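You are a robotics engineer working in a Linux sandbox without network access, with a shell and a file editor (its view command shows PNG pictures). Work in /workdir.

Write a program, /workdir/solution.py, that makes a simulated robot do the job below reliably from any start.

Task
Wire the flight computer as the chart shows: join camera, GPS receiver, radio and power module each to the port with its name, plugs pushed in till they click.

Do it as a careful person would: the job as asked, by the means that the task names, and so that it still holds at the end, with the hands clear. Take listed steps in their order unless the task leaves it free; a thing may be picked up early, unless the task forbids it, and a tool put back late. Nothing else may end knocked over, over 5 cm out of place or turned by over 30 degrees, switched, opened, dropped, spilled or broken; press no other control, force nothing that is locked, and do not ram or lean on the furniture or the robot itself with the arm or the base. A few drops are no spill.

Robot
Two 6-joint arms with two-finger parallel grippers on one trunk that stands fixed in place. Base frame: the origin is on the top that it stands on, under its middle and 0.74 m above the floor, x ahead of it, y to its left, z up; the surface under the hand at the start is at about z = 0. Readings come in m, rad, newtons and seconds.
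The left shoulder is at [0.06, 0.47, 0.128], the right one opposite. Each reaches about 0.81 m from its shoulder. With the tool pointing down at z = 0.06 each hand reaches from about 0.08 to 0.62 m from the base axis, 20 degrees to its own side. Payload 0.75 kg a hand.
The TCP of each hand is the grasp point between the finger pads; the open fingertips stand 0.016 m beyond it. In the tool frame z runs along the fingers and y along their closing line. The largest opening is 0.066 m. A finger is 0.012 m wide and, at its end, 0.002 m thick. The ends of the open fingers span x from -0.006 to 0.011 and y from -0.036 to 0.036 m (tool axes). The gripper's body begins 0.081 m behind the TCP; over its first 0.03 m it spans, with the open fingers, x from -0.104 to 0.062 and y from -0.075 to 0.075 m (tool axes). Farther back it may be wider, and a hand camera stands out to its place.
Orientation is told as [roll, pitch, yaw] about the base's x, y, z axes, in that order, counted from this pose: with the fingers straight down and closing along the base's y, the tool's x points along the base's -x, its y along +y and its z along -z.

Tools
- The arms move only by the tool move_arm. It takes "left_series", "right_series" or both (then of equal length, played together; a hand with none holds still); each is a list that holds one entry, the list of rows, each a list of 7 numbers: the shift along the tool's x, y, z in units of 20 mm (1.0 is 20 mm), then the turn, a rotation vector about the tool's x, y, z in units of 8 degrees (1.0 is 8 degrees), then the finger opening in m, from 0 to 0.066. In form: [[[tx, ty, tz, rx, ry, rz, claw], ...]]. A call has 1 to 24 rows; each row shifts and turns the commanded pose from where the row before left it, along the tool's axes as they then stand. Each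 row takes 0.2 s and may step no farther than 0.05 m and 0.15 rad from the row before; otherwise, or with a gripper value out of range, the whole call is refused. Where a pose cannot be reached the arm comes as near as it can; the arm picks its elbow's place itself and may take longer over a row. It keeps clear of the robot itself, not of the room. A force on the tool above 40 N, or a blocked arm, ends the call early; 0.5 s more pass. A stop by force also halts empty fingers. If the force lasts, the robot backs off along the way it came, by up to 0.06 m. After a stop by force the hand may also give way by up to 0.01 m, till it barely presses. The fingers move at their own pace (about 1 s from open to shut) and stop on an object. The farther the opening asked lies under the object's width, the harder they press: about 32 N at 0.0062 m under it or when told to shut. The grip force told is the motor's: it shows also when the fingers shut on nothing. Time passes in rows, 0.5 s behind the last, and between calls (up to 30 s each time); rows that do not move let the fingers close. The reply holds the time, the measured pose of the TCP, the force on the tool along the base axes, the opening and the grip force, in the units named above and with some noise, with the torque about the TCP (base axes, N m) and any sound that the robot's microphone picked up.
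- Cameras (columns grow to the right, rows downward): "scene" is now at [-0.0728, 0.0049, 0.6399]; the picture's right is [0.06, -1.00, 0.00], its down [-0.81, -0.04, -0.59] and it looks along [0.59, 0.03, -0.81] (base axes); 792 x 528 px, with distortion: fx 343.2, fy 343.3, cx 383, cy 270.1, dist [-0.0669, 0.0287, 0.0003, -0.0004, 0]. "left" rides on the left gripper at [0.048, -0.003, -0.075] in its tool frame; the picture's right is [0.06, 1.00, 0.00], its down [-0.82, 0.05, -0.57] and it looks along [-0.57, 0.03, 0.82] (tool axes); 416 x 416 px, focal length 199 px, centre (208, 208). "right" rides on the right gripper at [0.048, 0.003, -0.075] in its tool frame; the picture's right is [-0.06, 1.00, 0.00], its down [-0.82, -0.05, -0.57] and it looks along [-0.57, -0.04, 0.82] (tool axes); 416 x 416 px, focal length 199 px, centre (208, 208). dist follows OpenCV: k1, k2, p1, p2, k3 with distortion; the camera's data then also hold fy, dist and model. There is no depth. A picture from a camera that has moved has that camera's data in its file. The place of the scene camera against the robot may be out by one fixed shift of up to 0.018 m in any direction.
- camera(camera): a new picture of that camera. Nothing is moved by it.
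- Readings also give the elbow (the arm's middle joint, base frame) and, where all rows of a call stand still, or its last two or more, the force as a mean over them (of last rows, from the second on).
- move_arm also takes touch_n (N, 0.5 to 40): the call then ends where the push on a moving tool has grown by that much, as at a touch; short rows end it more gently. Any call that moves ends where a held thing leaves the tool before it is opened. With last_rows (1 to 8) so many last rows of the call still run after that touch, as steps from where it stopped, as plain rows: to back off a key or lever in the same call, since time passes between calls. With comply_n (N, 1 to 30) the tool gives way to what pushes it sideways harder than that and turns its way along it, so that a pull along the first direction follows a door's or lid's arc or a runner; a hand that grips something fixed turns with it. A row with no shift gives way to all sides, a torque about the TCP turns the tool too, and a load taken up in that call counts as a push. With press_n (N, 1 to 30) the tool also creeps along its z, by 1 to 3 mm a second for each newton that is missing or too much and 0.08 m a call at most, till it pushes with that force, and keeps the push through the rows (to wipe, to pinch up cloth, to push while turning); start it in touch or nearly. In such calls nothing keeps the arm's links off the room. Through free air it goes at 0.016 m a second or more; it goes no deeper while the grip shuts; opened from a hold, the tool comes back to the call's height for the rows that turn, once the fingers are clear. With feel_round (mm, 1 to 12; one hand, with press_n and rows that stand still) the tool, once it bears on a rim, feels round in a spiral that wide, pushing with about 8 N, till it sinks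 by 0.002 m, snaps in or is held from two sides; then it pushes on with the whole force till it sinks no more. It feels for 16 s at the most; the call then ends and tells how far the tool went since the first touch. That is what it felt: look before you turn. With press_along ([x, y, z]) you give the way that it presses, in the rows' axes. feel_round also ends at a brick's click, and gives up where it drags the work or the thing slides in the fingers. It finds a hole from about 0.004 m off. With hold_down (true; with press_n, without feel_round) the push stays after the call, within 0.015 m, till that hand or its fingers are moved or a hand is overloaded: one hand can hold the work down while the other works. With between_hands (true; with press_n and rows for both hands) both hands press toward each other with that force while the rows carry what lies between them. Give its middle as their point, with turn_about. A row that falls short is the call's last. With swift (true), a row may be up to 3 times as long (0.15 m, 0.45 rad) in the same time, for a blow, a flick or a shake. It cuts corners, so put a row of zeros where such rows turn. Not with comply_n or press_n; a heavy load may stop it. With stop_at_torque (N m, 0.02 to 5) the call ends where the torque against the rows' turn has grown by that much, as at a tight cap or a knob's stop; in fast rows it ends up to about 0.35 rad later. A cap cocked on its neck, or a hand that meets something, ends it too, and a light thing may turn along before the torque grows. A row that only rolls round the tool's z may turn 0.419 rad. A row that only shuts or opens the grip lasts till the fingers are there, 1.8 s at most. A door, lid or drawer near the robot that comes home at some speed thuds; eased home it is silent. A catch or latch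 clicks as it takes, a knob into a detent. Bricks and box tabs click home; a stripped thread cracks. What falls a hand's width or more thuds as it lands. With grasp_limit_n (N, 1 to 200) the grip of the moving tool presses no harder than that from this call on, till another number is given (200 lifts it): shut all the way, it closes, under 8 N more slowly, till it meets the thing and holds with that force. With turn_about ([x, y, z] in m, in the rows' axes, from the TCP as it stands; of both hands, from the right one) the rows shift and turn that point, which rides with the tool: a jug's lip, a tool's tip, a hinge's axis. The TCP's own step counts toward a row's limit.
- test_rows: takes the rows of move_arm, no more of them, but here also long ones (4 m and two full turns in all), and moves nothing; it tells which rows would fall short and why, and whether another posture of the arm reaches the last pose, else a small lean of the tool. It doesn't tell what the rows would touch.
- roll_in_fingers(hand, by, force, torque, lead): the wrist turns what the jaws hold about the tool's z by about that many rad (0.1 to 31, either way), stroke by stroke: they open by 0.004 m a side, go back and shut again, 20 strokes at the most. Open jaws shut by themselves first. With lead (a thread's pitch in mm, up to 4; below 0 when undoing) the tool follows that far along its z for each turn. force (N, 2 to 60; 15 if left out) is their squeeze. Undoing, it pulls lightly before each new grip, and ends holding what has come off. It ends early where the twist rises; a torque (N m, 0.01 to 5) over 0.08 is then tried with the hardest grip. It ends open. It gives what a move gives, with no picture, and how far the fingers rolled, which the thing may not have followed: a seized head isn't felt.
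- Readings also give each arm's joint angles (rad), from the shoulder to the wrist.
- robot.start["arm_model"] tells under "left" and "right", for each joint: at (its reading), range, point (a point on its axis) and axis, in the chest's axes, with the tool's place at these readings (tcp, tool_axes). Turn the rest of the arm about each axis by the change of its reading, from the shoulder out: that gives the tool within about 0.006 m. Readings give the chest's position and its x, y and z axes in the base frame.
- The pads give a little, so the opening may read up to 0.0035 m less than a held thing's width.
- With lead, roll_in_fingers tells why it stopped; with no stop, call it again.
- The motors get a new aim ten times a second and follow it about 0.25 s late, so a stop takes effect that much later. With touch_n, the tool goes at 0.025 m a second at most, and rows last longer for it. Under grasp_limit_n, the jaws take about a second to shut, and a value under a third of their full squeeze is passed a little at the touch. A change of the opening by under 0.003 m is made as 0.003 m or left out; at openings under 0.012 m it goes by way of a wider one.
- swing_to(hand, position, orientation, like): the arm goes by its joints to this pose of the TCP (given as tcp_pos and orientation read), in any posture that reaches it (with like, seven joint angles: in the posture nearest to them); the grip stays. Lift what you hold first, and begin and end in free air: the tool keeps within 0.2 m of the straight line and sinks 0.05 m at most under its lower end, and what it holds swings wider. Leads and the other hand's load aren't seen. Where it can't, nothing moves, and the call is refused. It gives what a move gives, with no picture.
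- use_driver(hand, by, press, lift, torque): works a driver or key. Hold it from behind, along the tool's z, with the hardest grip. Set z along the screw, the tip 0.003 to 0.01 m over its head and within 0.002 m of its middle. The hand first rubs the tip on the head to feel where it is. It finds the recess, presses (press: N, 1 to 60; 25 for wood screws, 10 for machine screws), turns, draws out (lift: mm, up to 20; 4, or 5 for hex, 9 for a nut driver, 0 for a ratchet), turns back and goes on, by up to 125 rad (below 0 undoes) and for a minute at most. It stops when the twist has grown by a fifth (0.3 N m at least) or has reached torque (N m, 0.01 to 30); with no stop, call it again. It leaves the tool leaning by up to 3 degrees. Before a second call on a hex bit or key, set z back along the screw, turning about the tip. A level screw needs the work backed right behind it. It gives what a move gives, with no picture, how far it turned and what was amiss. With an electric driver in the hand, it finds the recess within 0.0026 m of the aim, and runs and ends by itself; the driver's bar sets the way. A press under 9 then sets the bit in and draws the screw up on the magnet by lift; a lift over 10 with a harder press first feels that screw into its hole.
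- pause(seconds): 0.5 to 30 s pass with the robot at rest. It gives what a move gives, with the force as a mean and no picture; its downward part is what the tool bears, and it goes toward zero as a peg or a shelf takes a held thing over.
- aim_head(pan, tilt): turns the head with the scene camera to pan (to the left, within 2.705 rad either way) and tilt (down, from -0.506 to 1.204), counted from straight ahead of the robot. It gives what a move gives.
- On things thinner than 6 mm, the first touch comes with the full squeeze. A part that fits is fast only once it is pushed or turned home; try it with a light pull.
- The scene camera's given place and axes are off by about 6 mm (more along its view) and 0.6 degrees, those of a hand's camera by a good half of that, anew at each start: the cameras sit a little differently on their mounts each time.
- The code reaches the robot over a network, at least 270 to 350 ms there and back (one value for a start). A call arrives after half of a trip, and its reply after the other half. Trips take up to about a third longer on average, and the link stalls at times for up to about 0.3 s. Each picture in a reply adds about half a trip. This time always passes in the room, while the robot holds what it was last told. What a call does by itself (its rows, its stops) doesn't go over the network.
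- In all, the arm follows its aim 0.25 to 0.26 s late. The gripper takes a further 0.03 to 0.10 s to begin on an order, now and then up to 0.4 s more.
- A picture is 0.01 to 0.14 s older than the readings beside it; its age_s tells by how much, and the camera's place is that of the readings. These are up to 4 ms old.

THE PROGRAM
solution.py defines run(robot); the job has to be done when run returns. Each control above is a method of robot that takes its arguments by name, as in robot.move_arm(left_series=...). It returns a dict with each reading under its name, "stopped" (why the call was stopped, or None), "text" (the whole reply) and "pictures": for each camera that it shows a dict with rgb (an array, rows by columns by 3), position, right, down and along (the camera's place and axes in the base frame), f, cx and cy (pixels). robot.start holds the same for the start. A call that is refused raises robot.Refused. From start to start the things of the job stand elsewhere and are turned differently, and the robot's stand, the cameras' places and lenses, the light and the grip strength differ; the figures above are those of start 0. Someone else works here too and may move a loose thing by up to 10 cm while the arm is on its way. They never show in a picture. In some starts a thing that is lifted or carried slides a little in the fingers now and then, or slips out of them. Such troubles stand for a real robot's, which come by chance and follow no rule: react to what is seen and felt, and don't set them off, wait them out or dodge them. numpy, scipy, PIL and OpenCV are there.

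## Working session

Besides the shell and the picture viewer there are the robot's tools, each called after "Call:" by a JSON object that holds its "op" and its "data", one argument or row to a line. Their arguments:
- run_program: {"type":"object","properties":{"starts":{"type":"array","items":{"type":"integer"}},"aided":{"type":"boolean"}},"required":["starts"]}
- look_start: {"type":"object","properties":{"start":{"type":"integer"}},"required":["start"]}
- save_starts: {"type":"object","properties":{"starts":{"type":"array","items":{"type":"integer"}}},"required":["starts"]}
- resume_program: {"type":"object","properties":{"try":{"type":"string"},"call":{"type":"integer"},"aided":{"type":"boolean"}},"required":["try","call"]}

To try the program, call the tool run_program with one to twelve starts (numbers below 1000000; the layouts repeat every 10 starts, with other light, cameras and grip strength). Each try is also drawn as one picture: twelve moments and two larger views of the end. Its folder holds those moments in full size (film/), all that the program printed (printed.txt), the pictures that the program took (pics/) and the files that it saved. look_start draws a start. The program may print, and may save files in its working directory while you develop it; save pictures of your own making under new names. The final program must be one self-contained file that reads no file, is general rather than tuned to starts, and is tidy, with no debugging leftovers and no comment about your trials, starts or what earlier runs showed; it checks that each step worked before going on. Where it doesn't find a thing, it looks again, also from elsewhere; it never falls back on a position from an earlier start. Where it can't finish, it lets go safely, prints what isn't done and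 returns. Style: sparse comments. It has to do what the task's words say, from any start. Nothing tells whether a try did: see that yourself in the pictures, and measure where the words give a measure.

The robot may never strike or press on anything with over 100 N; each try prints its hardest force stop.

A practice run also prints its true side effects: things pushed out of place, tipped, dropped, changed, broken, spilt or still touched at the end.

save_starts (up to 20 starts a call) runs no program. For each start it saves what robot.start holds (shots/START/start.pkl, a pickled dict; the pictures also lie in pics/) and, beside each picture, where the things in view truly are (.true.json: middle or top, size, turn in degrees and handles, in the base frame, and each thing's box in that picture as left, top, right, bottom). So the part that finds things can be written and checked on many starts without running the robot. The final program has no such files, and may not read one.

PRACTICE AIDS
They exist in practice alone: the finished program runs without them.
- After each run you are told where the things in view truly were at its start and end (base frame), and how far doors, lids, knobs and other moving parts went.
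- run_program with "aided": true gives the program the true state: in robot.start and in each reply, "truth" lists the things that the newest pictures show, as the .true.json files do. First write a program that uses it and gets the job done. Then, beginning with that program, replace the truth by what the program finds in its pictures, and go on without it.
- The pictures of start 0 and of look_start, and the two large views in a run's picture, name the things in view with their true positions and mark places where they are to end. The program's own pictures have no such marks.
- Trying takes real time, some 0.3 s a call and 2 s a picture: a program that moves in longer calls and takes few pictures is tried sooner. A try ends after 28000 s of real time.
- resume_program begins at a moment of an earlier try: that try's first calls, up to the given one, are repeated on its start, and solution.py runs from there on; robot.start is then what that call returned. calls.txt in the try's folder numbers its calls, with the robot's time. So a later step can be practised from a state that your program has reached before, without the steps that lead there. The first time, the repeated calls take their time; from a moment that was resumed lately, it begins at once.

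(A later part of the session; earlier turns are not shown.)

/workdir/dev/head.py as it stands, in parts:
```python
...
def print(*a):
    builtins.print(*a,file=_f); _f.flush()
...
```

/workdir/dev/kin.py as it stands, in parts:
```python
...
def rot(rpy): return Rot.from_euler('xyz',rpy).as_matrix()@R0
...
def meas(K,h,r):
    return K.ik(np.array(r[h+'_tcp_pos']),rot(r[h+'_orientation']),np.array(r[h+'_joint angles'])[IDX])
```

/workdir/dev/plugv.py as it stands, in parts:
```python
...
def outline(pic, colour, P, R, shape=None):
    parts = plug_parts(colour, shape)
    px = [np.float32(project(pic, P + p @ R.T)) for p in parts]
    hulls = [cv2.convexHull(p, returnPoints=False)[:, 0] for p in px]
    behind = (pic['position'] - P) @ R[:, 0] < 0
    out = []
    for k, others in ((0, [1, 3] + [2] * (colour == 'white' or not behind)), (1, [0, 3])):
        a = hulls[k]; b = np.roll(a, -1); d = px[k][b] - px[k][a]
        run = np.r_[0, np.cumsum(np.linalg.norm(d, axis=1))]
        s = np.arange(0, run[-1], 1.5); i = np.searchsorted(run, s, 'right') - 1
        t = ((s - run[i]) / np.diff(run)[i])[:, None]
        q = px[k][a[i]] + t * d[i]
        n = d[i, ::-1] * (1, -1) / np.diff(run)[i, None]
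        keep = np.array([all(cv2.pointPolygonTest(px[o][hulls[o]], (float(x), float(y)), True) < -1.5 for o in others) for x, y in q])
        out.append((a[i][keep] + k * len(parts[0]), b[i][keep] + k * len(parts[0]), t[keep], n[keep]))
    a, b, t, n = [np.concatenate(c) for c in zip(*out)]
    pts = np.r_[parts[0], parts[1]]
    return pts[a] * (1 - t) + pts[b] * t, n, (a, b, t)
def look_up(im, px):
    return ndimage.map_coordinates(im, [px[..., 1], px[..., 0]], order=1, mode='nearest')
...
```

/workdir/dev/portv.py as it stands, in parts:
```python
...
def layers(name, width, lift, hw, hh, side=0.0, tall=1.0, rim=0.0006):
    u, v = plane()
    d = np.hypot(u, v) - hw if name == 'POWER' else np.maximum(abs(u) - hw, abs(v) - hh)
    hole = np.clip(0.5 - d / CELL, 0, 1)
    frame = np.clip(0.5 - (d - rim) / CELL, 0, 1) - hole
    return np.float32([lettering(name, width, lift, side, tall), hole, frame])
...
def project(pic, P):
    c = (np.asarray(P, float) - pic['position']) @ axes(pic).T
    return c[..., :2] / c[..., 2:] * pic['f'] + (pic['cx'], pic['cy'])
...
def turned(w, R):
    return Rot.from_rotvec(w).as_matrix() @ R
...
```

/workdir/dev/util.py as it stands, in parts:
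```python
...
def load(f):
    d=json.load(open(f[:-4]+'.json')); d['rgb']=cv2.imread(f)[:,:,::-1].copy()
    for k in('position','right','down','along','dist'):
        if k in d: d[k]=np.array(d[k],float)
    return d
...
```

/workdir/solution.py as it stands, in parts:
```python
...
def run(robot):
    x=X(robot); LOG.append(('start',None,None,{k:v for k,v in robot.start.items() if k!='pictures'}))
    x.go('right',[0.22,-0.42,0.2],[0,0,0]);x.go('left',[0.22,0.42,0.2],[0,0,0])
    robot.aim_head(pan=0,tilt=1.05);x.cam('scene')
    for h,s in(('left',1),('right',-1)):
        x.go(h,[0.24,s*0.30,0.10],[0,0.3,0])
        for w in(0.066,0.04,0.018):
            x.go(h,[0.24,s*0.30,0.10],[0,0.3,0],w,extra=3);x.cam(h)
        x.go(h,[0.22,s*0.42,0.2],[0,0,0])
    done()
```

View /workdir/v/a.png

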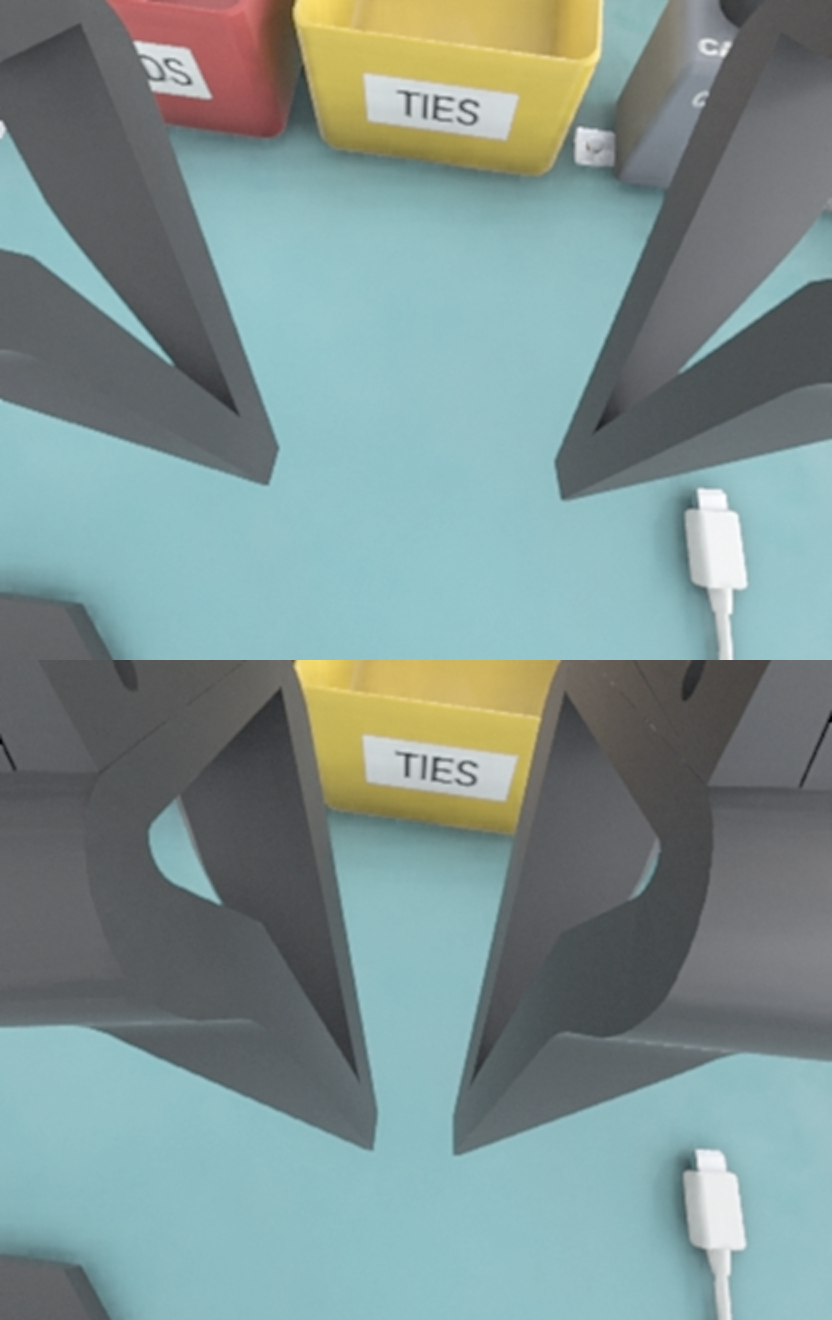

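```bash
cd /workdir; cat > dev/calib_finger.py <<'E'
import sys; sys.path.insert(0,'dev')
from util import *
from plugv import *
from kin import rot
from scipy.optimize import least_squares
np.set_printoptions(precision=2,suppress=True,linewidth=200)
D=[]
for s in range(10):
    L=pickle.load(open(f'runs/013_start{s}/log.pkl','rb'))
    for e in L:
        if e[0]=='cam' and e[1]!='scene':
            h=e[1];pic=dict(e[3]['pictures'][h]);r=e[2];st=L[0][3]
            s0=load(f'runs/013_start{s}/pics/000_{h}.png');R=rot(st[h+'_orientation']);p=np.array(st[h+'_tcp_pos'])
            pic['position']=R.T@(s0['position']-p)
            for k in('right','down','along'): pic[k]=R.T@s0[k]
            D.append(dict(s=s,h=h,pic=pic,w=r[h+'_width']))
print([ (d['h'],d['pic']['position']*1000) for d in D[::3]][:6])
def pts(m,w,sg):
    A=[m[0],m[1],-.04];B=m[2:5];C=m[5:8];E=[m[8],m[9],-.03]
    X=np.array([A,B,C,E])*1.;X[:,1]=sg*(X[:,1]+w/2);return X
up=lambda p:415-(np.array(p,float)-.5)/2
d0,d2=[d for d in D if d['s']==5 and d['h']=='left'][::2]
ann=[(d0,1,(135,30),(279,449),(269,485),(0,397)),(d0,-1,(732,35),(555,459),(562,498),(831,440)),(d2,1,(305,30),(378,453),(374,490),(100,368)),(d2,-1,(547,35),(453,455),(454,494),(730,394))]
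def res(m):
    o=[]
    for d,sg,a,b,c,e in ann:
        q=project(d['pic'],pts(m,d['w'],sg)+[0,m[10],0]);o+=[*(q[1]-up(b)),*(q[2]-up(c))]
        for i,j,p in((0,1,a),(3,2,e)):
            t=q[i]-q[j];t/=np.linalg.norm(t);v=up(p)-q[j];o.append(t[0]*v[1]-t[1]*v[0])
    return np.r_[o,m[[1,3,6]]*1000]
r=least_squares(res,[-.02,0,-.006,0,.016,.006,0,.016,.02,.01,0],x_scale=.01);m=r.x[:10];print(r.x*1000,r.fun)
G=sorted({(d['s'],d['h']) for d in D});mt=np.zeros((len(G),6))
def samples(m,d,t):
    X=[];N=[]
    for sg in(1,-1):
        P=pts(m,d['w'],sg)@turned(t[3:],np.eye(3)).T+t[:3];q=project(d['pic'],P)
        for i,(a,b,k) in enumerate(((.1,.97,30),(.2,.8,8),(.05,.9,24))):
            u=np.linspace(a,b,k)[:,None];X.append(project(d['pic'],P[i]*(1-u)+P[i+1]*u));e=q[i+1]-q[i];N.append(np.tile(-sg*np.array([e[1],-e[0]])/np.linalg.norm(e),(k,1)))
    return np.vstack(X),np.vstack(N)
for reach in(14,10,8,6,4,3,2,2,2):
    n=10+6*len(G);H=np.zeros((n,n));b=np.zeros(n);rr=[]
    for d in D:
        gi=G.index((d['s'],d['h']));t=mt[gi];q,N=samples(m,d,t);g=cv2.GaussianBlur(-np.float32(d['pic']['rgb']).max(2),(0,0),.7)
        s=np.arange(-reach-1,reach+1.01,.25);prof=look_up(g,q[:,None]+s[:,None]*N[:,None]);drop=prof[:,:-4]-prof[:,4:]
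        j=drop.argmax(1);r=s[j+2];w=np.clip(drop.max(1)/15,0,1)**2/(1+(r/(reach/3))**2)*((q>2)&(q<413)).all(1)
        J=np.array([((samples(m+e[:10],d,t+e[10:])[0]-q)*N).sum(1)/1e-5 for e in np.eye(16)*1e-5]).T
        ix=np.r_[np.arange(10),10+6*gi+np.arange(6)];H[np.ix_(ix,ix)]+=(J.T*w)@J;b[ix]+=(J.T*w)@r;rr.append(np.median(abs(r)))
    k=np.tile(1/np.array([.002]*3+[.004]*3)**2,len(G));ix=np.arange(10,n);H[ix,ix]+=k;b[ix]-=k*mt.ravel();H[range(10),range(10)]+=1/.003**2
    dd=np.linalg.solve(H,b);m=m+dd[:10];mt+=dd[10:].reshape(-1,6);print(reach,np.mean(rr),np.max(rr),m*1000)
print(np.c_[mt[:,:3]*1000,np.degrees(mt[:,3:])]);print(mt.std(0)*1000)
E
python3 dev/calib_finger.py
```

```text
[('left', array([ 47.95,  -3.15, -74.01])), ('right', array([ 47.67,   2.29, -75.6 ])), ('left', array([ 48.07,  -2.78, -74.09])), ('right', array([ 48.51,   3.39, -75.22])), ('left', array([ 48.51,  -2.28, -73.79])), ('right', array([ 48.15,   3.68, -75.88]))]
[-16.11   4.77   2.05  -0.3    8.33  10.99   0.14   9.82  19.82  17.12  -0.53] [ 0.51  1.19  0.58  0.78 -0.24 -0.3   0.39 -1.15  1.01 -0.97 -1.21 -0.36  0.08  0.54  1.04  0.34 -1.7  -0.07  0.85 -0.42  0.75  0.07  0.23 -0.02  4.77 -0.3   0.14]
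14 8.714583333333334 12.25 [-20.58   4.73   8.25   0.34  16.86  13.32   0.45   0.49  19.99  19.09]
10 6.039583333333334 8.75 [-22.43   4.39   6.87   2.06  11.21  14.03  -1.24  -0.45  19.96  21.24]
8 4.722916666666666 6.25 [-26.9    4.67   8.9    2.42   9.72  14.61  -1.24  -1.19  19.77  22.94]
6 3.5125 4.75 [-28.91   4.66   9.55   2.6    7.72  14.98  -2.97  -0.74  19.2   24.7 ]
4 2.4791666666666665 3.25 [-29.56   4.53   9.74   2.73   6.89  14.7   -4.83   1.02  19.06  25.16]
3 2.04375 2.5 [-29.08   4.3    9.81   2.86   6.8   13.79  -7.46   4.76  19.16  24.94]
2 1.66875 2.125 [-28.62   4.21   9.83   2.97   7.01  12.63 -10.57   9.18  19.3   24.82]
2 1.66875 2.25 [-28.2    4.02   9.62   3.19   7.6   11.71 -11.33  11.29  19.55  24.38]
2 1.6770833333333333 2.0 [-27.98   3.95   9.51   3.33   7.97  11.14 -12.19  12.62  19.73  24.16]
[[ 3.45 -0.6  -1.26 -0.   -0.03  0.05]
 [-3.73  0.62 -2.36 -0.    0.01  0.  ]
 [-1.04 -0.13 -0.78 -0.02 -0.04  0.06]
 [-2.37  1.77 -1.98 -0.01  0.   -0.01]
 [-1.81  3.48  7.71 -0.04  0.02 -0.01]
 [-1.08  4.63 -3.21  0.04 -0.01 -0.03]
 [ 0.25 -0.45  0.85  0.01  0.02  0.01]
 [ 0.87 -0.83 -0.91  0.   -0.   -0.02]
 [ 1.08 -1.2  -2.5  -0.02 -0.01  0.02]
 [ 0.3  -0.21  1.13 -0.01 -0.01 -0.  ]
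 [ 2.9  -0.26 -2.56  0.01 -0.   -0.03]
 [-0.24  1.41 -1.23 -0.   -0.03  0.04]
 [ 1.26  1.21  0.22 -0.02 -0.01  0.03]
 [ 1.25  3.11  0.36  0.09  0.02 -0.07]
 [-1.11 -0.03 -5.78 -0.03 -0.03  0.02]
 [ 3.98 -1.8   3.55 -0.02 -0.01 -0.02]
 [ 0.33 -1.44  2.21 -0.03 -0.01  0.08]
 [-1.52  1.88  1.94 -0.01  0.05  0.05]
 [ 2.76  1.25  0.34 -0.01  0.    0.05]
 [-5.65  0.66  4.9   0.02  0.06 -0.01]]
[2.34 1.66 2.98 0.5  0.43 0.65]
```

```bash
cd /workdir; sed -i 's|N.append(np.tile(-sg\*np.array(\[e\[1\],-e\[0\]\])/np.linalg.norm(e),(k,1)))|nn=np.array([e[1],-e[0]])/np.linalg.norm(e);N.append(np.tile(nn*np.sign(nn@(q[i]-q.mean(0))),(k,1)))|; s|^print(\[ (d.*||; s/for reach in(14,10,8,6,4,3,2,2,2)/for reach in(20,16,14,10,8,6,4,3,2,2,2)/' dev/calib_finger.py; python3 dev/calib_finger.py | tail -25
```

```text
3 0.25 0.25 [-19.66   5.48   0.25  -0.1   14.31  10.29   0.14  15.23  18.72  21.93]
2 0.25 0.25 [-19.64   5.47   0.25  -0.1   14.31  10.28   0.14  15.25  18.73  21.91]
2 0.25 0.25 [-19.64   5.47   0.25  -0.1   14.32  10.28   0.15  15.25  18.73  21.89]
2 0.25 0.25 [-19.65   5.47   0.25  -0.09  14.32  10.28   0.15  15.25  18.73  21.89]
[[ 0.75 -0.41 -0.68  0.1  -0.01  0.14]
 [ 4.81 -1.98 -6.63 -0.01  0.05 -0.04]
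 [-2.43 -0.95 -3.65  0.11  0.02  0.18]
 [ 1.15  1.23 -1.21 -0.15 -0.01  0.18]
 [ 0.77 -0.53 -3.14  0.05 -0.02 -0.06]
 [ 4.34  6.01 -0.44 -0.1   0.2  -0.29]
 [-5.24 -0.45  8.39 -0.05 -0.22 -0.17]
 [-1.81 -1.42 -0.44 -0.   -0.16 -0.18]
 [ 3.19 -2.06 -2.65  0.18  0.27  0.31]
 [-2.27 -0.12  1.18 -0.19  0.15  0.07]
 [ 1.37 -0.52 -5.15  0.19 -0.25 -0.24]
 [-2.12 -0.1  -3.1  -0.14  0.15 -0.16]
 [-0.09 -1.38 -0.85 -0.1   0.    0.09]
 [-2.38  2.7   3.18 -0.08  0.06 -0.39]
 [ 3.57  0.28  0.91  0.5  -0.1  -0.06]
 [ 3.32 -0.29 -0.35  0.02 -0.02 -0.12]
 [-4.4  -2.04  8.28  0.14 -0.13  0.02]
 [-2.5   5.53  0.27  0.11  0.24 -0.04]
 [-0.3   2.07  1.47 -0.03  0.01  0.51]
 [ 0.24 -5.64  4.54  0.11 -0.21 -0.06]]
[2.81 2.55 3.79 2.66 2.57 3.61]
```

```bash
cd /workdir; python3 - <<'E'
import pickle,numpy as np
s=pickle.load(open('shots/0/start.pkl','rb'))
for h in('left','right'):
    m=s['arm_model'][h];print({k:np.round(np.array(v),3).tolist() for k,v in m.items()})
E
cat > src/a_vision.py <<'E'
"""Wires the flight computer: four leads, eight plugs, guided by the head and hand cameras."""
from collections import namedtuple
from itertools import product

import cv2
import numpy as np
from scipy import ndimage
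from scipy.spatial.transform import Rotation

Port = namedtuple('Port', 'device name colour offset light')
Plug = namedtuple('Plug', 'colour place yaw score')

# The chart. An offset runs along the screwed-down row, leftward from the computer's middle.
LINKS = [
    (Port('camera', 'CAMERA', 'black', .285, True), Port('computer', 'CAMERA', 'black', .0225, False)),
    (Port('GPS receiver', 'GPS', 'white', .175, False), Port('computer', 'GPS', 'white', .0675, False)),
    (Port('radio', 'RADIO', 'white', -.175, True), Port('computer', 'RADIO', 'white', -.0675, False)),
    (Port('power module', 'POWER', 'red', -.285, True), Port('computer', 'POWER', 'red', -.0225, False)),
]
PORT_HEIGHT = .030
# Label width, height over the socket, side shift and stretch; half width and half height of the socket.
FACES = {
    'CAMERA': (.03825, .0207, -.0002, 1.003, .0074, .0026),
    'GPS': (.0275, .0206, -.0002, 1.004, .0064, .0026),
    'POWER': (.0379, .0208, -.0001, 1.033, .0030, .0030),
    'RADIO': (.0382, .0210, -.0001, 1.056, .0064, .0026),
}
# Half width and half height of the body and of the nose, and the nose's length.
PLUGS = {
    'black': (.0105, .006, .007, .0023, .009),
    'white': (.009, .0055, .006, .0023, .009),
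    'red': (.006, .006, .00275, .00275, .010),
}
BODY, RELIEF, CORD = .032, .010, .385
# Corners of a finger's outline in tool axes, y counted outward from its pad.
FINGER = np.array([[-.01965, .00547, -.04], [.00025, -.0001, .0143], [.0103, .00015, .01525], [.01873, .0219, -.03]])
X, Y, Z = np.eye(3)


class Trouble(Exception):
    """A step did not work out."""


def turn(vector):
    return Rotation.from_rotvec(vector).as_matrix()


def turn_between(a, b):
    return Rotation.from_matrix(b @ a.T).as_rotvec()


def wrap(angle):
    return (angle + np.pi) % (2 * np.pi) - np.pi


def heading(yaw):
    return np.array([np.cos(yaw), np.sin(yaw), 0.])


def ramp(value, low, high):
    return np.clip((value - low) / (high - low), 0, 1)


def read(image, px):
    return ndimage.map_coordinates(image, [px[..., 1], px[..., 0]], order=1, mode='nearest')


class Picture:
    def __init__(self, data):
        self.rgb = np.float32(data['rgb'])
        self.place = np.array(data['position'], float)
        self.axes = Rotation.from_matrix(np.array([data['right'], data['down'], data['along']])).as_matrix()
        self.focal = np.array([data['f'], data.get('fy', data['f'])])
        self.centre = np.array([data['cx'], data['cy']])
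        self.dist = data.get('dist')

    def project(self, points):
        c = (points - self.place) @ self.axes.T
        q = c[..., :2] / np.maximum(c[..., 2:], 1e-3)
        if self.dist is not None:
            k1, k2, p1, p2, k3 = self.dist[:5]
            r = (q * q).sum(-1, keepdims=True)
            q = q * (1 + r * (k1 + r * (k2 + r * k3)) + 2 * (q @ [p2, p1])[..., None]) + r * [p2, p1]
        return q * self.focal + self.centre

    def rays(self, px):
        return np.c_[(px - self.centre) / self.focal, np.ones(len(px))] @ self.axes

    def drop(self, point, z):
        """Where the line of sight through a point meets the level z."""
        return self.place + (point - self.place) * (z - self.place[2]) / (point[2] - self.place[2])

    def cover(self, polygons, margin):
        mask = np.zeros(self.rgb.shape[:2], np.uint8)
        for polygon in polygons:
            cv2.fillPoly(mask, [np.int32(np.round(np.clip(polygon, -4000, 4000)))], 1)
        return cv2.dilate(mask, np.ones((2 * margin + 1,) * 2)) > 0


class Plan:
    """A picture laid flat on a level, with maps of how white, black or red it is against the mat."""

    def __init__(self, pic, low, high, z, cell, hidden=None):
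        self.low, self.cell, self.z = np.array(low[:2], float), cell, z
        self.x, self.y = np.meshgrid(np.arange(low[0], high[0], cell), np.arange(low[1], high[1], cell))
        px = np.float32(pic.project(np.dstack([self.x, self.y, np.full_like(self.x, z)])))
        self.rgb = cv2.remap(pic.rgb, px, None, cv2.INTER_LINEAR) + 1
        seen = np.ones(pic.rgb.shape[:2], np.uint8) if hidden is None else np.uint8(~hidden)
        self.seen = cv2.remap(seen, px, None, cv2.INTER_NEAREST) > 0
        red, green, blue = np.moveaxis(self.rgb, 2, 0)
        self.mat = self.seen & (green > 1.25 * red) & (blue > 1.15 * red) & (blue < 1.35 * green) & (green > 50)
        usual = np.median(self.rgb[self.mat], 0) if self.mat.any() else np.ones(3)
        self.mat &= green > .7 * usual[1]
        weight = np.float32(self.mat)[..., None]
        size = (int(.09 / cell) | 1,) * 2
        ground = (cv2.blur(self.rgb * weight, size) + .01 * usual) / (cv2.blur(weight, size)[..., None] + .01)
        red, green, _ = np.moveaxis(self.rgb / ground, 2, 0)
        warmth = red / green
        maps = {
            'white': ramp(red, 1.15, 1.6) * ramp(green, .8, 1.0) * ramp(warmth, 2.6, 2.1),
            'black': ramp(green, .85, .55) * ramp(warmth, 3.2, 2.3) * (.4 + .6 * ramp(warmth, 1.05, 1.3)),
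            'red': ramp(warmth, 1.7, 3.2) * ramp(green, .95, .7),
        }
        self.maps = {colour: np.float32(m * self.seen) for colour, m in maps.items()}

    def at(self, image, points):
        return read(image, (np.asarray(points)[..., :2] - self.low) / self.cell)

    def plugs(self, colour, allowed, slant=(0, 0), least=.45):
        """Plugs of one colour, best first. The slant is how far the view smears a plug's top sideways."""
        half = PLUGS[colour][0]
        n = int(.045 / self.cell)
        x, y = np.meshgrid(*[np.arange(-n, n + 1) * self.cell] * 2)
        yaws = np.arange(48) * np.pi / 24
        scores = []
        for yaw in yaws:
            c, s = np.cos(yaw), np.sin(yaw)
            u, v = x * c + y * s, y * c - x * s
            du, dv = slant[0] * c + slant[1] * s, slant[1] * c - slant[0] * s
            out = np.min([np.maximum(abs(u - k * du) - BODY / 2, abs(v - k * dv) - half) for k in (-1, 0, 1)], 0)
            zones = [(out < -.0005, 1), ((out > .0015) & (out < .006) & ((abs(v) > .007) | (u > 0) & (colour != 'white')), -.8),
                     ((u < -.02) & (u > -.04) & (abs(v) < .0025), .25), ((u > .029) & (u < .042) & (abs(v) < .004), -.25)]
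            kernel = sum(zone * (weight / max(zone.sum(), 1)) for zone, weight in zones)
            scores.append(cv2.filter2D(self.maps[colour], -1, np.float32(kernel), borderType=cv2.BORDER_CONSTANT))
        best, which = np.max(scores, 0) * allowed, np.argmax(scores, 0)
        found = []
        while best.max() > least and len(found) < 6:
            i = np.unravel_index(best.argmax(), best.shape)
            place, yaw = np.array([self.x[i], self.y[i], self.z]), wrap(yaws[which[i]])
            found.append(Plug(colour, place, yaw, float(best[i])))
            dx, dy = self.x - place[0], self.y - place[1]
            best[(abs(dx * np.cos(yaw) + dy * np.sin(yaw)) < .032) & (abs(dy * np.cos(yaw) - dx * np.sin(yaw)) < half + .006)] = 0
        return found


def find_row(pic):
    """The middle of the foot of the computer's front, and its turn."""
    plan = Plan(pic, (.15, -.45), (.65, .45), 0, .0015)
    red, green, blue = np.moveaxis(plan.rgb, 2, 0)
    orange = (green < .8 * red) & (green > .42 * red) & (blue < .75 * green) & (red > 70)
    orange = cv2.morphologyEx(np.uint8(orange), cv2.MORPH_OPEN, np.ones((3, 3)))
    labels, count = ndimage.label(cv2.morphologyEx(orange, cv2.MORPH_CLOSE, np.ones((7, 7))))
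    for label in np.argsort(-np.bincount(labels.ravel())[1:])[:min(count, 4)] + 1:
        blob = labels == label
        rows = np.flatnonzero(blob.any(1))
        front, side = plan.x[0, blob[rows].argmax(1)], plan.y[rows, 0]
        near = abs(front - np.median(front)) < .015
        for limit in (.006, .003, .003):
            if near.sum() < 40:
                break
            slope, level = np.polyfit(side[near], front[near], 1)
            near = abs(front - level - slope * side) < limit
        else:
            strip = plan.y[blob & (plan.x - level - slope * plan.y < .012)]
            if abs(np.ptp(strip) - .2) < .025:
                middle = (strip.min() + strip.max()) / 2
                return np.array([level + slope * middle, middle, 0]), -np.arctan(slope)
    return None


def trace_cord(plan, ridge, start, ends):
    """For each end (place, yaw of the plug), how badly a cord of the right length leads there from the start."""
    step = .006
    bends = np.array([0, .1, -.1, .25, -.25, .5, -.5])
    place, yaw, cost = start[0][None, :2], np.array([start[1] + np.pi]), np.zeros(1)
    best = np.full(len(ends), 50.)
    for k in range(1, int((CORD + .05) / step)):
        yaw = (yaw[:, None] + bends).ravel()
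        cost = (cost[:, None] + 2 * bends ** 2).ravel()
        way = np.c_[np.cos(yaw), np.sin(yaw)] * step
        place = np.repeat(place, len(bends), 0) + way
        cost += 1 - (plan.at(ridge, place) + plan.at(ridge, place - way / 2)) / 2
        order = np.argsort(cost)
        bins = np.round(place[order] / .002) @ [1e6, 1e3] + np.round(wrap(yaw[order]) / .15)
        keep = order[np.sort(np.unique(bins, return_index=True)[1])[:2500]]
        place, yaw, cost = place[keep], yaw[keep], cost[keep]
        left = CORD - k * step
        for i, (end, end_yaw) in enumerate(ends):
            miss = (np.linalg.norm(place - end[:2], axis=1) / .006) ** 2 + 4 * wrap(yaw - end_yaw) ** 2
            best[i] = min(best[i], (cost + miss).min() + max(abs(left) - .015, 0) * 200)
    return best


def arc(x, y, rx, ry, first, last):
    t = np.radians(np.linspace(first, last, 16))
    return list(zip(x + rx * np.cos(t), y + ry * np.sin(t)))


def bowl(x, radius, low):
    return [(284, 1295)] + arc(x, (1295 + low) / 2, radius, (1295 - low) / 2, 90, -90) + [(284, low)]


# Bold sans capitals as advance and strokes, 1409 units high.
STEM = [(284, -200), (284, 1600)]
FONT = {
    'A': (1479, [[(130, -200), (739, 1440), (1346, -200)], [(430, 470), (1050, 470)]]),
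    'C': (1479, [arc(790, 705, 558, 608, 36, 326)]),
    'D': (1479, [STEM, bowl(680, 565, 114)]),
    'E': (1366, [STEM, [(284, 114), (1170, 114)], [(284, 713), (1070, 713)], [(284, 1295), (1130, 1295)]]),
    'G': (1593, [arc(805, 705, 572, 608, 36, 315) + [(1335, 280), (1335, 630), (950, 630)]]),
    'I': (569, [STEM]),
    'M': (1706, [[(268, -200), (268, 1440), (370, 1440), (853, 60), (1336, 1440), (1438, 1440), (1438, -200)]]),
    'O': (1593, [arc(795, 705, 562, 608, 0, 360)]),
    'P': (1366, [STEM, bowl(780, 368, 610)]),
    'R': (1479, [STEM, bowl(830, 365, 650), [(900, 600), (1390, -200)]]),
    'S': (1366, [arc(690, 1025, 425, 290, 15, 250) + arc(680, 400, 460, 305, 72, -168)]),
    'W': (1933, [[(100, 1600), (540, 40), (966, 1370), (1392, 40), (1833, 1600)]]),
}


class Face:
    """A drawing of a port with its name, to be matched to pictures. A port's x axis points into the socket."""
    CELL = .0002
    LOW, HIGH = np.array([-.026, -.008]), np.array([.026, .030])

    def __init__(self, port):
        width, lift, side, stretch, half_width, half_height = FACES[port.name]
        total = sum(FONT[c][0] for c in port.name) / 10
        text, x = np.zeros((142, int(total)), np.uint8), 0
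        for advance, strokes in map(FONT.get, port.name):
            for stroke in strokes:
                line = np.int32([((x + a) * 1.6, (1414 - b) * 1.6) for a, b in stroke])
                cv2.polylines(text, [line], False, 255, 26, cv2.LINE_AA, 4)
            x += advance
        u, v = np.meshgrid(*[np.arange(a, b + 1e-6, self.CELL) for a, b in zip(self.LOW, self.HIGH)])
        where = np.dstack([((u - side) / width + .5) * total, 70.9 - (v - lift) * total / width / stretch])
        text = cv2.remap(cv2.GaussianBlur(text, (0, 0), 2), np.float32(where), None, cv2.INTER_LINEAR) / 255
        box = np.maximum(abs(u) - half_width, abs(v) - half_height)
        out = np.hypot(u, v) - half_width if port.colour == 'red' else box
        hole, plate = (ramp(out - rim, self.CELL / 2, -self.CELL / 2) for rim in (0, .001))
        self.layers = np.float32([text, hole, plate - hole])
        self.shades = (1, -.25, .5) if port.light else (-1, -.9, .1)
        self.near = np.float32(cv2.dilate(np.float32(self.layers.sum(0) > .3), np.ones((21, 21))))

    @staticmethod
    def points(place, axes, u, v):
        return place - np.multiply.outer(u, axes[:, 1]) + np.multiply.outer(v, axes[:, 2])

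    def cells(self, pic, rays, place, axes):
        eye, way = (pic.place - place) @ axes, rays @ axes
        hit = eye - way * (eye[0] / way[:, :1])
        return (hit[:, 1:] * (-1, 1) - self.LOW) / self.CELL

    def search(self, pic, place, axes, reach, hidden):
        """The best match within reach of a place: its correlation, place and axes."""
        grey, free = pic.rgb @ np.float32([.3, .55, .15]), np.float32(~hidden)
        drawing = cv2.GaussianBlur(np.tensordot(np.float32(self.shades), self.layers, 1), (0, 0), 3)[::3, ::3]
        window, cell = self.near[::3, ::3].copy(), 3 * self.CELL
        n = int(reach / cell)
        u, v = np.meshgrid(*[a + cell * np.arange(-n, size + n) for a, size in zip(self.LOW, drawing.shape[::-1])])
        sight = (place - pic.place) / np.linalg.norm(place - pic.place)
        best = (-1, place, axes)
        for depth, spin in product(np.linspace(-reach, reach, 2 * int(reach / .008) + 3), (-.05, 0, .05)):
            middle, spun = place + depth * sight, turn(sight * spin) @ axes
            px = np.float32(pic.project(self.points(middle, spun, u, v)))
            mask = cv2.remap(free, px, None, cv2.INTER_NEAREST)
            image = cv2.remap(grey, px, None, cv2.INTER_LINEAR)
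            image = (image - image.mean()) * mask
            count, si, sd, sii, sdd, sid = (cv2.matchTemplate(a, b * window, cv2.TM_CCORR) for a, b in (
                (mask, 1), (image, 1), (mask, drawing), (image * image, 1), (mask, drawing ** 2), (image, drawing)))
            count = np.maximum(count, 1)
            spread = np.maximum(sii - si * si / count, 4 * count) * np.maximum(sdd - sd * sd / count, .01)
            match = (sid - si * sd / count) / np.sqrt(spread) * np.minimum(count / window.sum() / .45, 1)
            i, j = np.unravel_index(match.argmax(), match.shape)
            if match[i, j] > best[0]:
                best = (match[i, j], self.points(middle, spun, (j - n) * cell, (i - n) * cell), spun)
        return best

    def fit(self, pic, place, axes, prior, hidden):
        """Refines a pose against a prior (place, axes, their spreads): the share explained, place and axes."""
        grey = pic.rgb @ np.float32([.3, .55, .15])
        stiff = np.repeat(1 / np.square(prior[2:]), 3)
        for blur in (1.6, 1.1, .9):
            corners = np.array(list(product(*zip(self.LOW, self.HIGH)))).T
            box = np.clip(pic.project(self.points(place, axes, *corners)), 0, len(grey) - 1).astype(int)
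            px = np.mgrid[box[:, 0].min():box[:, 0].max() + 1, box[:, 1].min():box[:, 1].max() + 1].reshape(2, -1).T
            px = px[(read(self.near, self.cells(pic, pic.rays(px), place, axes)) > .5) & ~hidden[px[:, 1], px[:, 0]]]
            if len(px) < 150:
                return 0, place, axes
            rays, seen = pic.rays(px), cv2.GaussianBlur(grey, (0, 0), np.sqrt(blur ** 2 - .55))[px[:, 1], px[:, 0]]
            steps = pic.project(self.points(place, axes, np.array([0, 1, 1]) * self.CELL, np.array([60, 60, 61]) * self.CELL))
            across, upward = blur / np.linalg.norm(np.diff(steps, axis=0), axis=1)
            soft = np.array([cv2.GaussianBlur(layer, (0, 0), across, sigmaY=upward) for layer in self.layers])
            weight = np.ones(len(px))
            for _ in range(4):
                cells = self.cells(pic, rays, place, axes)
                u, v = (cells * self.CELL + self.LOW).T * 50
                basis = np.array([read(layer, cells) for layer in soft] + [v > .55, v <= .55, u, u * u, v]).T
                shade = np.linalg.solve(basis.T * weight @ basis + 1e-3 * np.eye(8), basis.T * weight @ seen)
                rest = seen - basis @ shade
                noise = max(1.5 * np.median(abs(rest)), .06 * abs(shade[0]), 1.5)
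                weight = 1 / (1 + (rest / (2.5 * noise)) ** 2)
                slope = np.array([read(g, cells) for g in np.gradient(np.tensordot(shade[:3], soft, 1))[::-1]]).T
                moves = [self.cells(pic, rays, place + e[:3], turn(e[3:]) @ axes) - cells for e in np.eye(6) * 1e-5]
                jacobian = np.c_[(np.array(moves) * slope).sum(2).T / 1e-5, basis]
                weighted = jacobian.T * weight / (3 * noise) ** 2
                back = np.r_[stiff * np.r_[prior[0] - place, turn_between(axes, prior[1])], np.zeros(8)]
                change = np.linalg.solve(weighted @ jacobian + np.diag(np.r_[stiff, [1e-6] * 8]), weighted @ rest + back)
                place, axes = place + change[:3], turn(change[3:6]) @ axes
        plain = seen - basis[:, 3:] @ np.linalg.lstsq(basis[:, 3:], seen, rcond=None)[0]
        return 1 - (weight @ rest ** 2) / (weight @ plain ** 2 + 1e-9), place, axes


def tone(pic, colour):
    """A grey picture in which things of this colour are brighter than the mat."""
    mix = {'black': (.2, -.8, -.2), 'white': (.7, .2, .1), 'red': (.6, -.45, -.15)}[colour]
    return cv2.GaussianBlur(pic.rgb @ np.float32(mix), (0, 0), .7)


def fit_outline(pic, grey, outline, place, axes, prior, reaches):
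    """Moves a body till its outline lies on edges of the picture: the share that does, place and axes.

    The prior holds a place, axes and the spreads of shifts and turns along those axes."""
    frame = np.kron(np.eye(2), prior[1])
    stiff = frame / np.square(np.r_[prior[2], prior[3]]) @ frame.T
    for reach in reaches:
        points, normals = outline(place, axes)
        if len(points) < 12:
            return 0, place, axes
        px = pic.project(place + points @ axes.T)
        along = np.arange(-reach - 1, reach + 1.01, .25)
        profile = read(grey, px[:, None] + along[:, None] * normals[:, None])
        fall, along = profile[:, :-4] - profile[:, 4:], along[2:-2]
        i, j = np.arange(len(px)), (fall * (1 - .3 * (along / reach) ** 2))[:, 2:-2].argmax(1) + 2
        before, peak, after = fall[i, j - 2], fall[i, j], fall[i, j + 2]
        off = along[j] + .25 * np.clip((before - after) / np.minimum(before - 2 * peak + after, -1e-3), -2, 2)
        sure = ramp(peak, 2, 12)
        moves = [pic.project(place + e[:3] + points @ (turn(e[3:]) @ axes).T) - px for e in np.eye(6) * 1e-5]
        jacobian = (np.array(moves) * normals).sum(2).T / 1e-5
        back, change = np.r_[prior[0] - place, turn_between(axes, prior[1])], np.zeros(6)
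        for _ in range(5):
            weighted = jacobian.T * sure / (1 + ((off - jacobian @ change) / (reach / 3)) ** 2)
            change = np.linalg.solve(weighted @ jacobian + stiff, weighted @ off + stiff @ back)
        place, axes = place + change[:3], turn(change[3:]) @ axes
    return np.mean(sure * (abs(off - jacobian @ change) < 1)), place, axes


def finger_corners(width):
    return [(FINGER + Y * width / 2) * (1, side, 1) for side in (1, -1)]


def finger_outline(pic, width):
    def outline(place, axes):
        points, normals = [], []
        for corners in finger_corners(width):
            px = pic.project(place + corners @ axes.T)
            for i, share in enumerate((np.linspace(.1, .97, 30), np.linspace(.2, .8, 10), np.linspace(.05, .7, 24))):
                normal = (px[i + 1] - px[i])[::-1] * (1, -1)
                normal *= np.sign(normal @ (px[i] - px.mean(0))) / np.linalg.norm(normal)
                points += list(corners[i] + np.outer(share, corners[i + 1] - corners[i]))
                normals += [normal] * len(share)
        return np.array(points), np.array(normals)
    return outline


def finger_shapes(pic, width):
    """Polygons of all that the fingers and their carriers may hide."""
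    shapes = []
    for corners in finger_corners(width):
        a, b, c, d = pic.project(pic.tool[0] + corners @ pic.tool[1].T)
        shapes.append(np.array([b + 3 * (a - b), b, c, c + 4 * (d - c), c + 4 * (d - c) + 3 * (a - b)]))
    return shapes


def plug_parts(colour):
    """Surface points of body, relief, nose and cord. The origin is the middle of the body's front."""
    half_width, half_height, nose_width, nose_height, nose = PLUGS[colour]
    k = np.arange(300) + .5
    ball = np.c_[np.sqrt(1 - (1 - k / 150) ** 2)[:, None] * np.c_[np.cos(2.4 * k), np.sin(2.4 * k)], 1 - k / 150]
    ring = np.array([(0, np.cos(a), np.sin(a)) for a in np.arange(24) * np.pi / 12])
    edge = .002
    body = np.sign(ball) * (BODY / 2 - edge, half_width - edge, half_height - edge) + edge * ball - X * BODY / 2
    section = ring if colour == 'red' else np.array(list(product([0], (-1, 1), (-1, 1))))
    section = section * (0, nose_width, nose_height)
    return [body, np.r_[ring * .0042 - X * BODY, ring * .003 - X * (BODY + RELIEF)], np.r_[section, section + X * nose],
            np.r_[ring * .0023 - X * (BODY + RELIEF), ring * .0035 - X * (BODY + RELIEF + .008)]]


def plug_shapes(pic, colour, place, axes):
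    return [cv2.convexHull(np.float32(pic.project(place + part @ axes.T)))[:, 0] for part in plug_parts(colour)]


def plug_outline(pic, colour, hidden):
    parts = plug_parts(colour)

    def outline(place, axes):
        shapes = plug_shapes(pic, colour, place, axes)
        nose_behind = (pic.place - place) @ axes[:, 0] < 0 and colour != 'white'
        points, normals = [], []
        for part, others in ((parts[0], [1, 3] + [2] * (not nose_behind)), (parts[1], [0, 3])):
            px = np.float32(pic.project(place + part @ axes.T))
            a = cv2.convexHull(px, returnPoints=False)[:, 0]
            b = np.roll(a, -1)
            length = np.linalg.norm(px[b] - px[a], axis=1)
            run = np.r_[0, np.cumsum(length)]
            for s in np.arange(0, min(run[-1], 900), 1.5):
                i = np.searchsorted(run, s, 'right') - 1
                share = (s - run[i]) / length[i]
                x, y = map(float, px[a[i]] + share * (px[b[i]] - px[a[i]]))
                if (3 < min(x, y) and max(x, y) < len(hidden) - 4 and not hidden[round(y), round(x)]
                        and all(cv2.pointPolygonTest(shapes[o], (x, y), True) < -1.5 for o in others)):
                    points.append(part[a[i]] + share * (part[b[i]] - part[a[i]]))
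                    normals.append((px[b[i]] - px[a[i]])[::-1] * (1, -1) / length[i])
        return np.array(points), np.array(normals)
    return outline
E
cat > /tmp/a.py <<'E'
import sys,time; sys.path[:0]=['dev','src']
from util import load,save,grid,glob,json
from a_vision import *
np.set_printoptions(precision=1,suppress=True,linewidth=200)
import pickle
for s in range(10):
    pic=Picture(load(sorted(glob.glob(f'runs/013_start{s}/pics/*scene.png'))[-1]))
    T=[e for e in pickle.load(open(f'runs/013_start{s}/log.pkl','rb')) if e[1]=='scene'][0][3]['truth']
    b=np.array([t['centre'] for t in T if t['name']=='parts bin']);true=np.array([b[0,0]-.11,(b[b[:,1]>0,1].min()+b[b[:,1]<0,1].max())/2,0])
    t0=time.time();row,yaw=find_row(pic);off=row-true
    plan=Plan(pic,(-.1,-.56),(row[0]+.03,.56),.007,.0015)
    ok=(plan.x<row[0]-.01)&(np.hypot(plan.x-off[0],plan.y-off[1])>.06)&(np.hypot(plan.x-off[0]-.06,abs(plan.y-off[1])-.47)>.135)&((plan.x>0)|(abs(plan.y)>.07))
    o=[]
    for c in PLUGS:
        F=plan.plugs(c,ok,least=.25);o.append(c[0])
        for p in F:
            t=min([t for t in T if t['name']==c+' plug'],key=lambda t:np.linalg.norm(p.place-off-t['centre']))
            o.append('%.2f(%d,%d)'%(p.score,np.linalg.norm(p.place-off-t['centre'])*1000,np.degrees(wrap(p.yaw-np.radians(t['yaw']+90)))))
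        if c=='white':W=F[:4]
    t1=time.time()
    ridge=ramp(plan.maps['white'],.1,.7);ends=[(p.place-heading(p.yaw)*.026,p.yaw) for p in sorted(W,key=lambda p:p.place[1])]
    M=np.array([trace_cord(plan,ridge,e,ends) for e in ends])
    print(s,true,off*1000,'%.1f'%np.degrees(yaw),*o,'t %.1f %.1f'%(t1-t0,time.time()-t1));print('   ',M.ravel())
E
python3 /tmp/a.py
```

```text
0 [ 0.4 -0.1  0. ] [23.1 -4.   0. ] -0.7 b 1.03(2,3) 0.96(630,-169) 0.95(627,101) 0.94(1,3) 0.90(499,176) 0.88(545,-169) w 1.20(1,-2) 1.20(1,1) 1.20(1,-2) 1.10(1,1) 0.63(43,-171) 0.62(33,-175) r 1.10(5,2) 1.09(4,2) 0.54(36,-177) 0.53(37,-177) 0.41(621,-169) 0.40(658,175) t 2.3 1.0
    [50.   1.2 45.  50.   1.2 50.  50.  50.  50.  50.  50.   1.1 50.  50.   1.4 50. ]
1 [0.3 0.1 0. ] [3.6 8.5 0. ] -0.0 b 1.05(2,0) 1.04(3,2) 0.90(388,-95) 0.86(622,81) 0.86(417,-162) 0.79(707,142) w 1.25(5,0) 1.23(4,0) 1.23(3,0) 1.21(3,2) 0.60(35,167) 0.59(106,-180) r 1.19(7,0) 1.16(4,0) 0.65(39,-173) 0.64(36,-173) 0.51(73,172) 0.49(191,-113) t 1.4 1.1
    [50.   2.1 50.  50.   2.1 50.  50.  50.  50.  50.  50.   1.2 50.  50.   1.2 50. ]
2 [0.4 0.1 0. ] [-3.1 10.   0. ] -0.1 b 1.04(3,-1) 1.00(2,-1) 0.97(617,179) 0.95(696,-166) 0.91(454,-166) 0.85(496,111) w 1.22(3,-3) 1.19(5,-4) 1.17(3,-2) 1.13(2,4) 0.61(32,-175) 0.57(37,168) r 1.17(4,1) 1.13(5,-4) 0.68(37,176) 0.66(36,-171) 0.58(70,-4) 0.57(95,173) t 2.3 1.0
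    [50.   7.1 50.  50.   7.  50.  50.  50.  50.  50.  50.   1.3 50.  50.   1.1 50. ]
3 [0.4 0.1 0. ] [25.7 10.3  0. ] -0.7 b 1.10(2,0) 1.05(2,0) 1.03(686,166) 0.95(682,90) 0.95(440,-90) 0.86(457,-157) w 1.22(4,0) 1.20(9,-1) 1.18(5,-1) 1.16(5,-2) 1.07(599,-159) 1.01(495,-166) r 1.17(8,-1) 1.16(9,-1) 0.68(40,171) 0.64(41,171) 0.49(99,171) 0.48(147,-166) t 2.3 1.3
    [50.   1.3 50.  50.   1.2 50.  50.  50.  50.  50.  50.   1.  50.  50.   1.3 50. ]
4 [ 0.3 -0.1  0. ] [15.8 -5.5  0. ] 0.4 b 1.07(8,-2) 0.93(660,153) 0.90(430,155) 0.87(4,-4) 0.86(579,63) 0.85(509,72) w 1.23(6,0) 1.18(7,-2) 1.17(5,-3) 1.14(9,-2) 0.60(39,-175) 0.60(46,-175) r 1.15(5,2) 1.15(3,2) 1.01(717,93) 0.79(684,100) 0.65(642,-87) 0.65(35,-177) t 2.3 1.1
    [50.   1.2 50.  50.   1.2 50.  50.  50.  50.  50.  50.   2.4 50.  50.   2.4 50. ]
5 [ 0.4 -0.1  0. ] [ 20.6 -13.2   0. ] 0.1 b 1.03(3,4) 0.98(495,-160) 0.96(5,-2) 0.93(589,-175) 0.93(588,95) 0.86(634,-152) w 1.23(448,-88) 1.21(11,2) 1.20(3,2) 1.19(7,3) 1.19(407,175) 1.16(412,-4) r 1.11(6,2) 1.06(4,-4) 0.85(704,70) 0.83(671,77) 0.76(625,-117) 0.66(38,-169) t 2.3 1.1
    [50.  50.  50.  50.  50.  50.  50.  50.  50.  50.  50.   1.3 50.  50.   1.2 50. ]
6 [0.4 0.1 0. ] [23.1 -6.5  0. ] -0.7 b 1.01(1,-1) 0.97(1,-1) 0.95(506,104) 0.90(787,-76) 0.89(449,-166) 0.87(697,104) w 1.20(6,-2) 1.17(2,3) 1.16(4,-2) 1.09(1,2) 0.66(96,10) 0.64(144,-162) r 1.08(7,-2) 1.06(5,3) 0.59(36,-176) 0.54(38,-175) 0.37(117,18) 0.36(79,3) t 2.4 1.0
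    [50.   1.  50.  50.   1.1 50.  50.  50.  50.  50.  50.   1.1 50.  50.   1.1 50. ]
7 [ 0.4 -0.1  0. ] [-1.1 -7.7  0. ] -0.5 b 1.05(2,1) 1.04(4,3) 1.03(445,176) 0.90(433,-109) 0.86(472,71) 0.86(562,76) w 1.20(2,0) 1.20(3,0) 1.18(3,3) 1.16(2,-2) 0.60(32,-172) 0.57(33,-173) r 1.18(5,-2) 1.13(5,-2) 0.65(36,-175) 0.65(36,170) 0.53(112,11) 0.52(136,177) t 2.3 1.0
    [50.   2.3 50.  50.   2.3 50.  50.  50.  50.  50.  50.   1.8 50.  50.   1.9 50. ]
8 [0.4 0.  0. ] [ -5.6 -12.    0. ] -0.8 b 1.06(2,-2) 1.03(3,4) 0.96(566,95) 0.91(492,-175) 0.87(631,95) 0.77(717,-175) w 1.23(3,0) 1.21(7,-1) 1.21(2,-1) 1.15(4,0) 0.61(36,-172) 0.60(33,-172) r 1.11(7,-1) 1.11(9,-1) 0.67(38,-173) 0.66(38,-173) 0.36(71,-173) 0.35(198,-106) t 2.2 1.0
    [50.   1.2 50.  50.   1.2 50.  50.  50.  50.  50.  50.   1.5 50.  50.   1.5 50. ]
9 [0.4 0.1 0. ] [21.1 -9.5  0. ] -0.2 b 1.04(1,0) 1.01(1,0) 0.92(508,-173) 0.90(445,179) 0.86(664,89) 0.82(316,-166) w 1.23(3,0) 1.22(5,0) 1.20(5,0) 1.11(3,0) 0.63(42,-171) 0.61(41,-172) r 1.11(7,-4) 1.11(5,-4) 0.56(40,175) 0.55(38,-177) 0.36(170,-57) 0.34(192,114) t 2.3 1.0
    [50.   1.1 50.  50.   1.1 50.  50.  50.  50.  50.  50.   1.1 50.  50.   1.1 50. ]Traceback (most recent call last):
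    return bound(*args, **kwds)
numpy._core._exceptions._UFuncOutputCastingError: Cannot cast ufunc 'multiply' output from dtype('float64') to dtype('bool') with casting rule 'same_kind'

During handling of the above exception, another exception occurred:

Traceback (most recent call last):
  File "<stdin>", line 4, in <module>
numpy._core._exceptions._UFuncOutputCastingError: Cannot cast ufunc 'multiply' output from dtype('float64') to dtype('bool') with casting rule 'same_kind'
```

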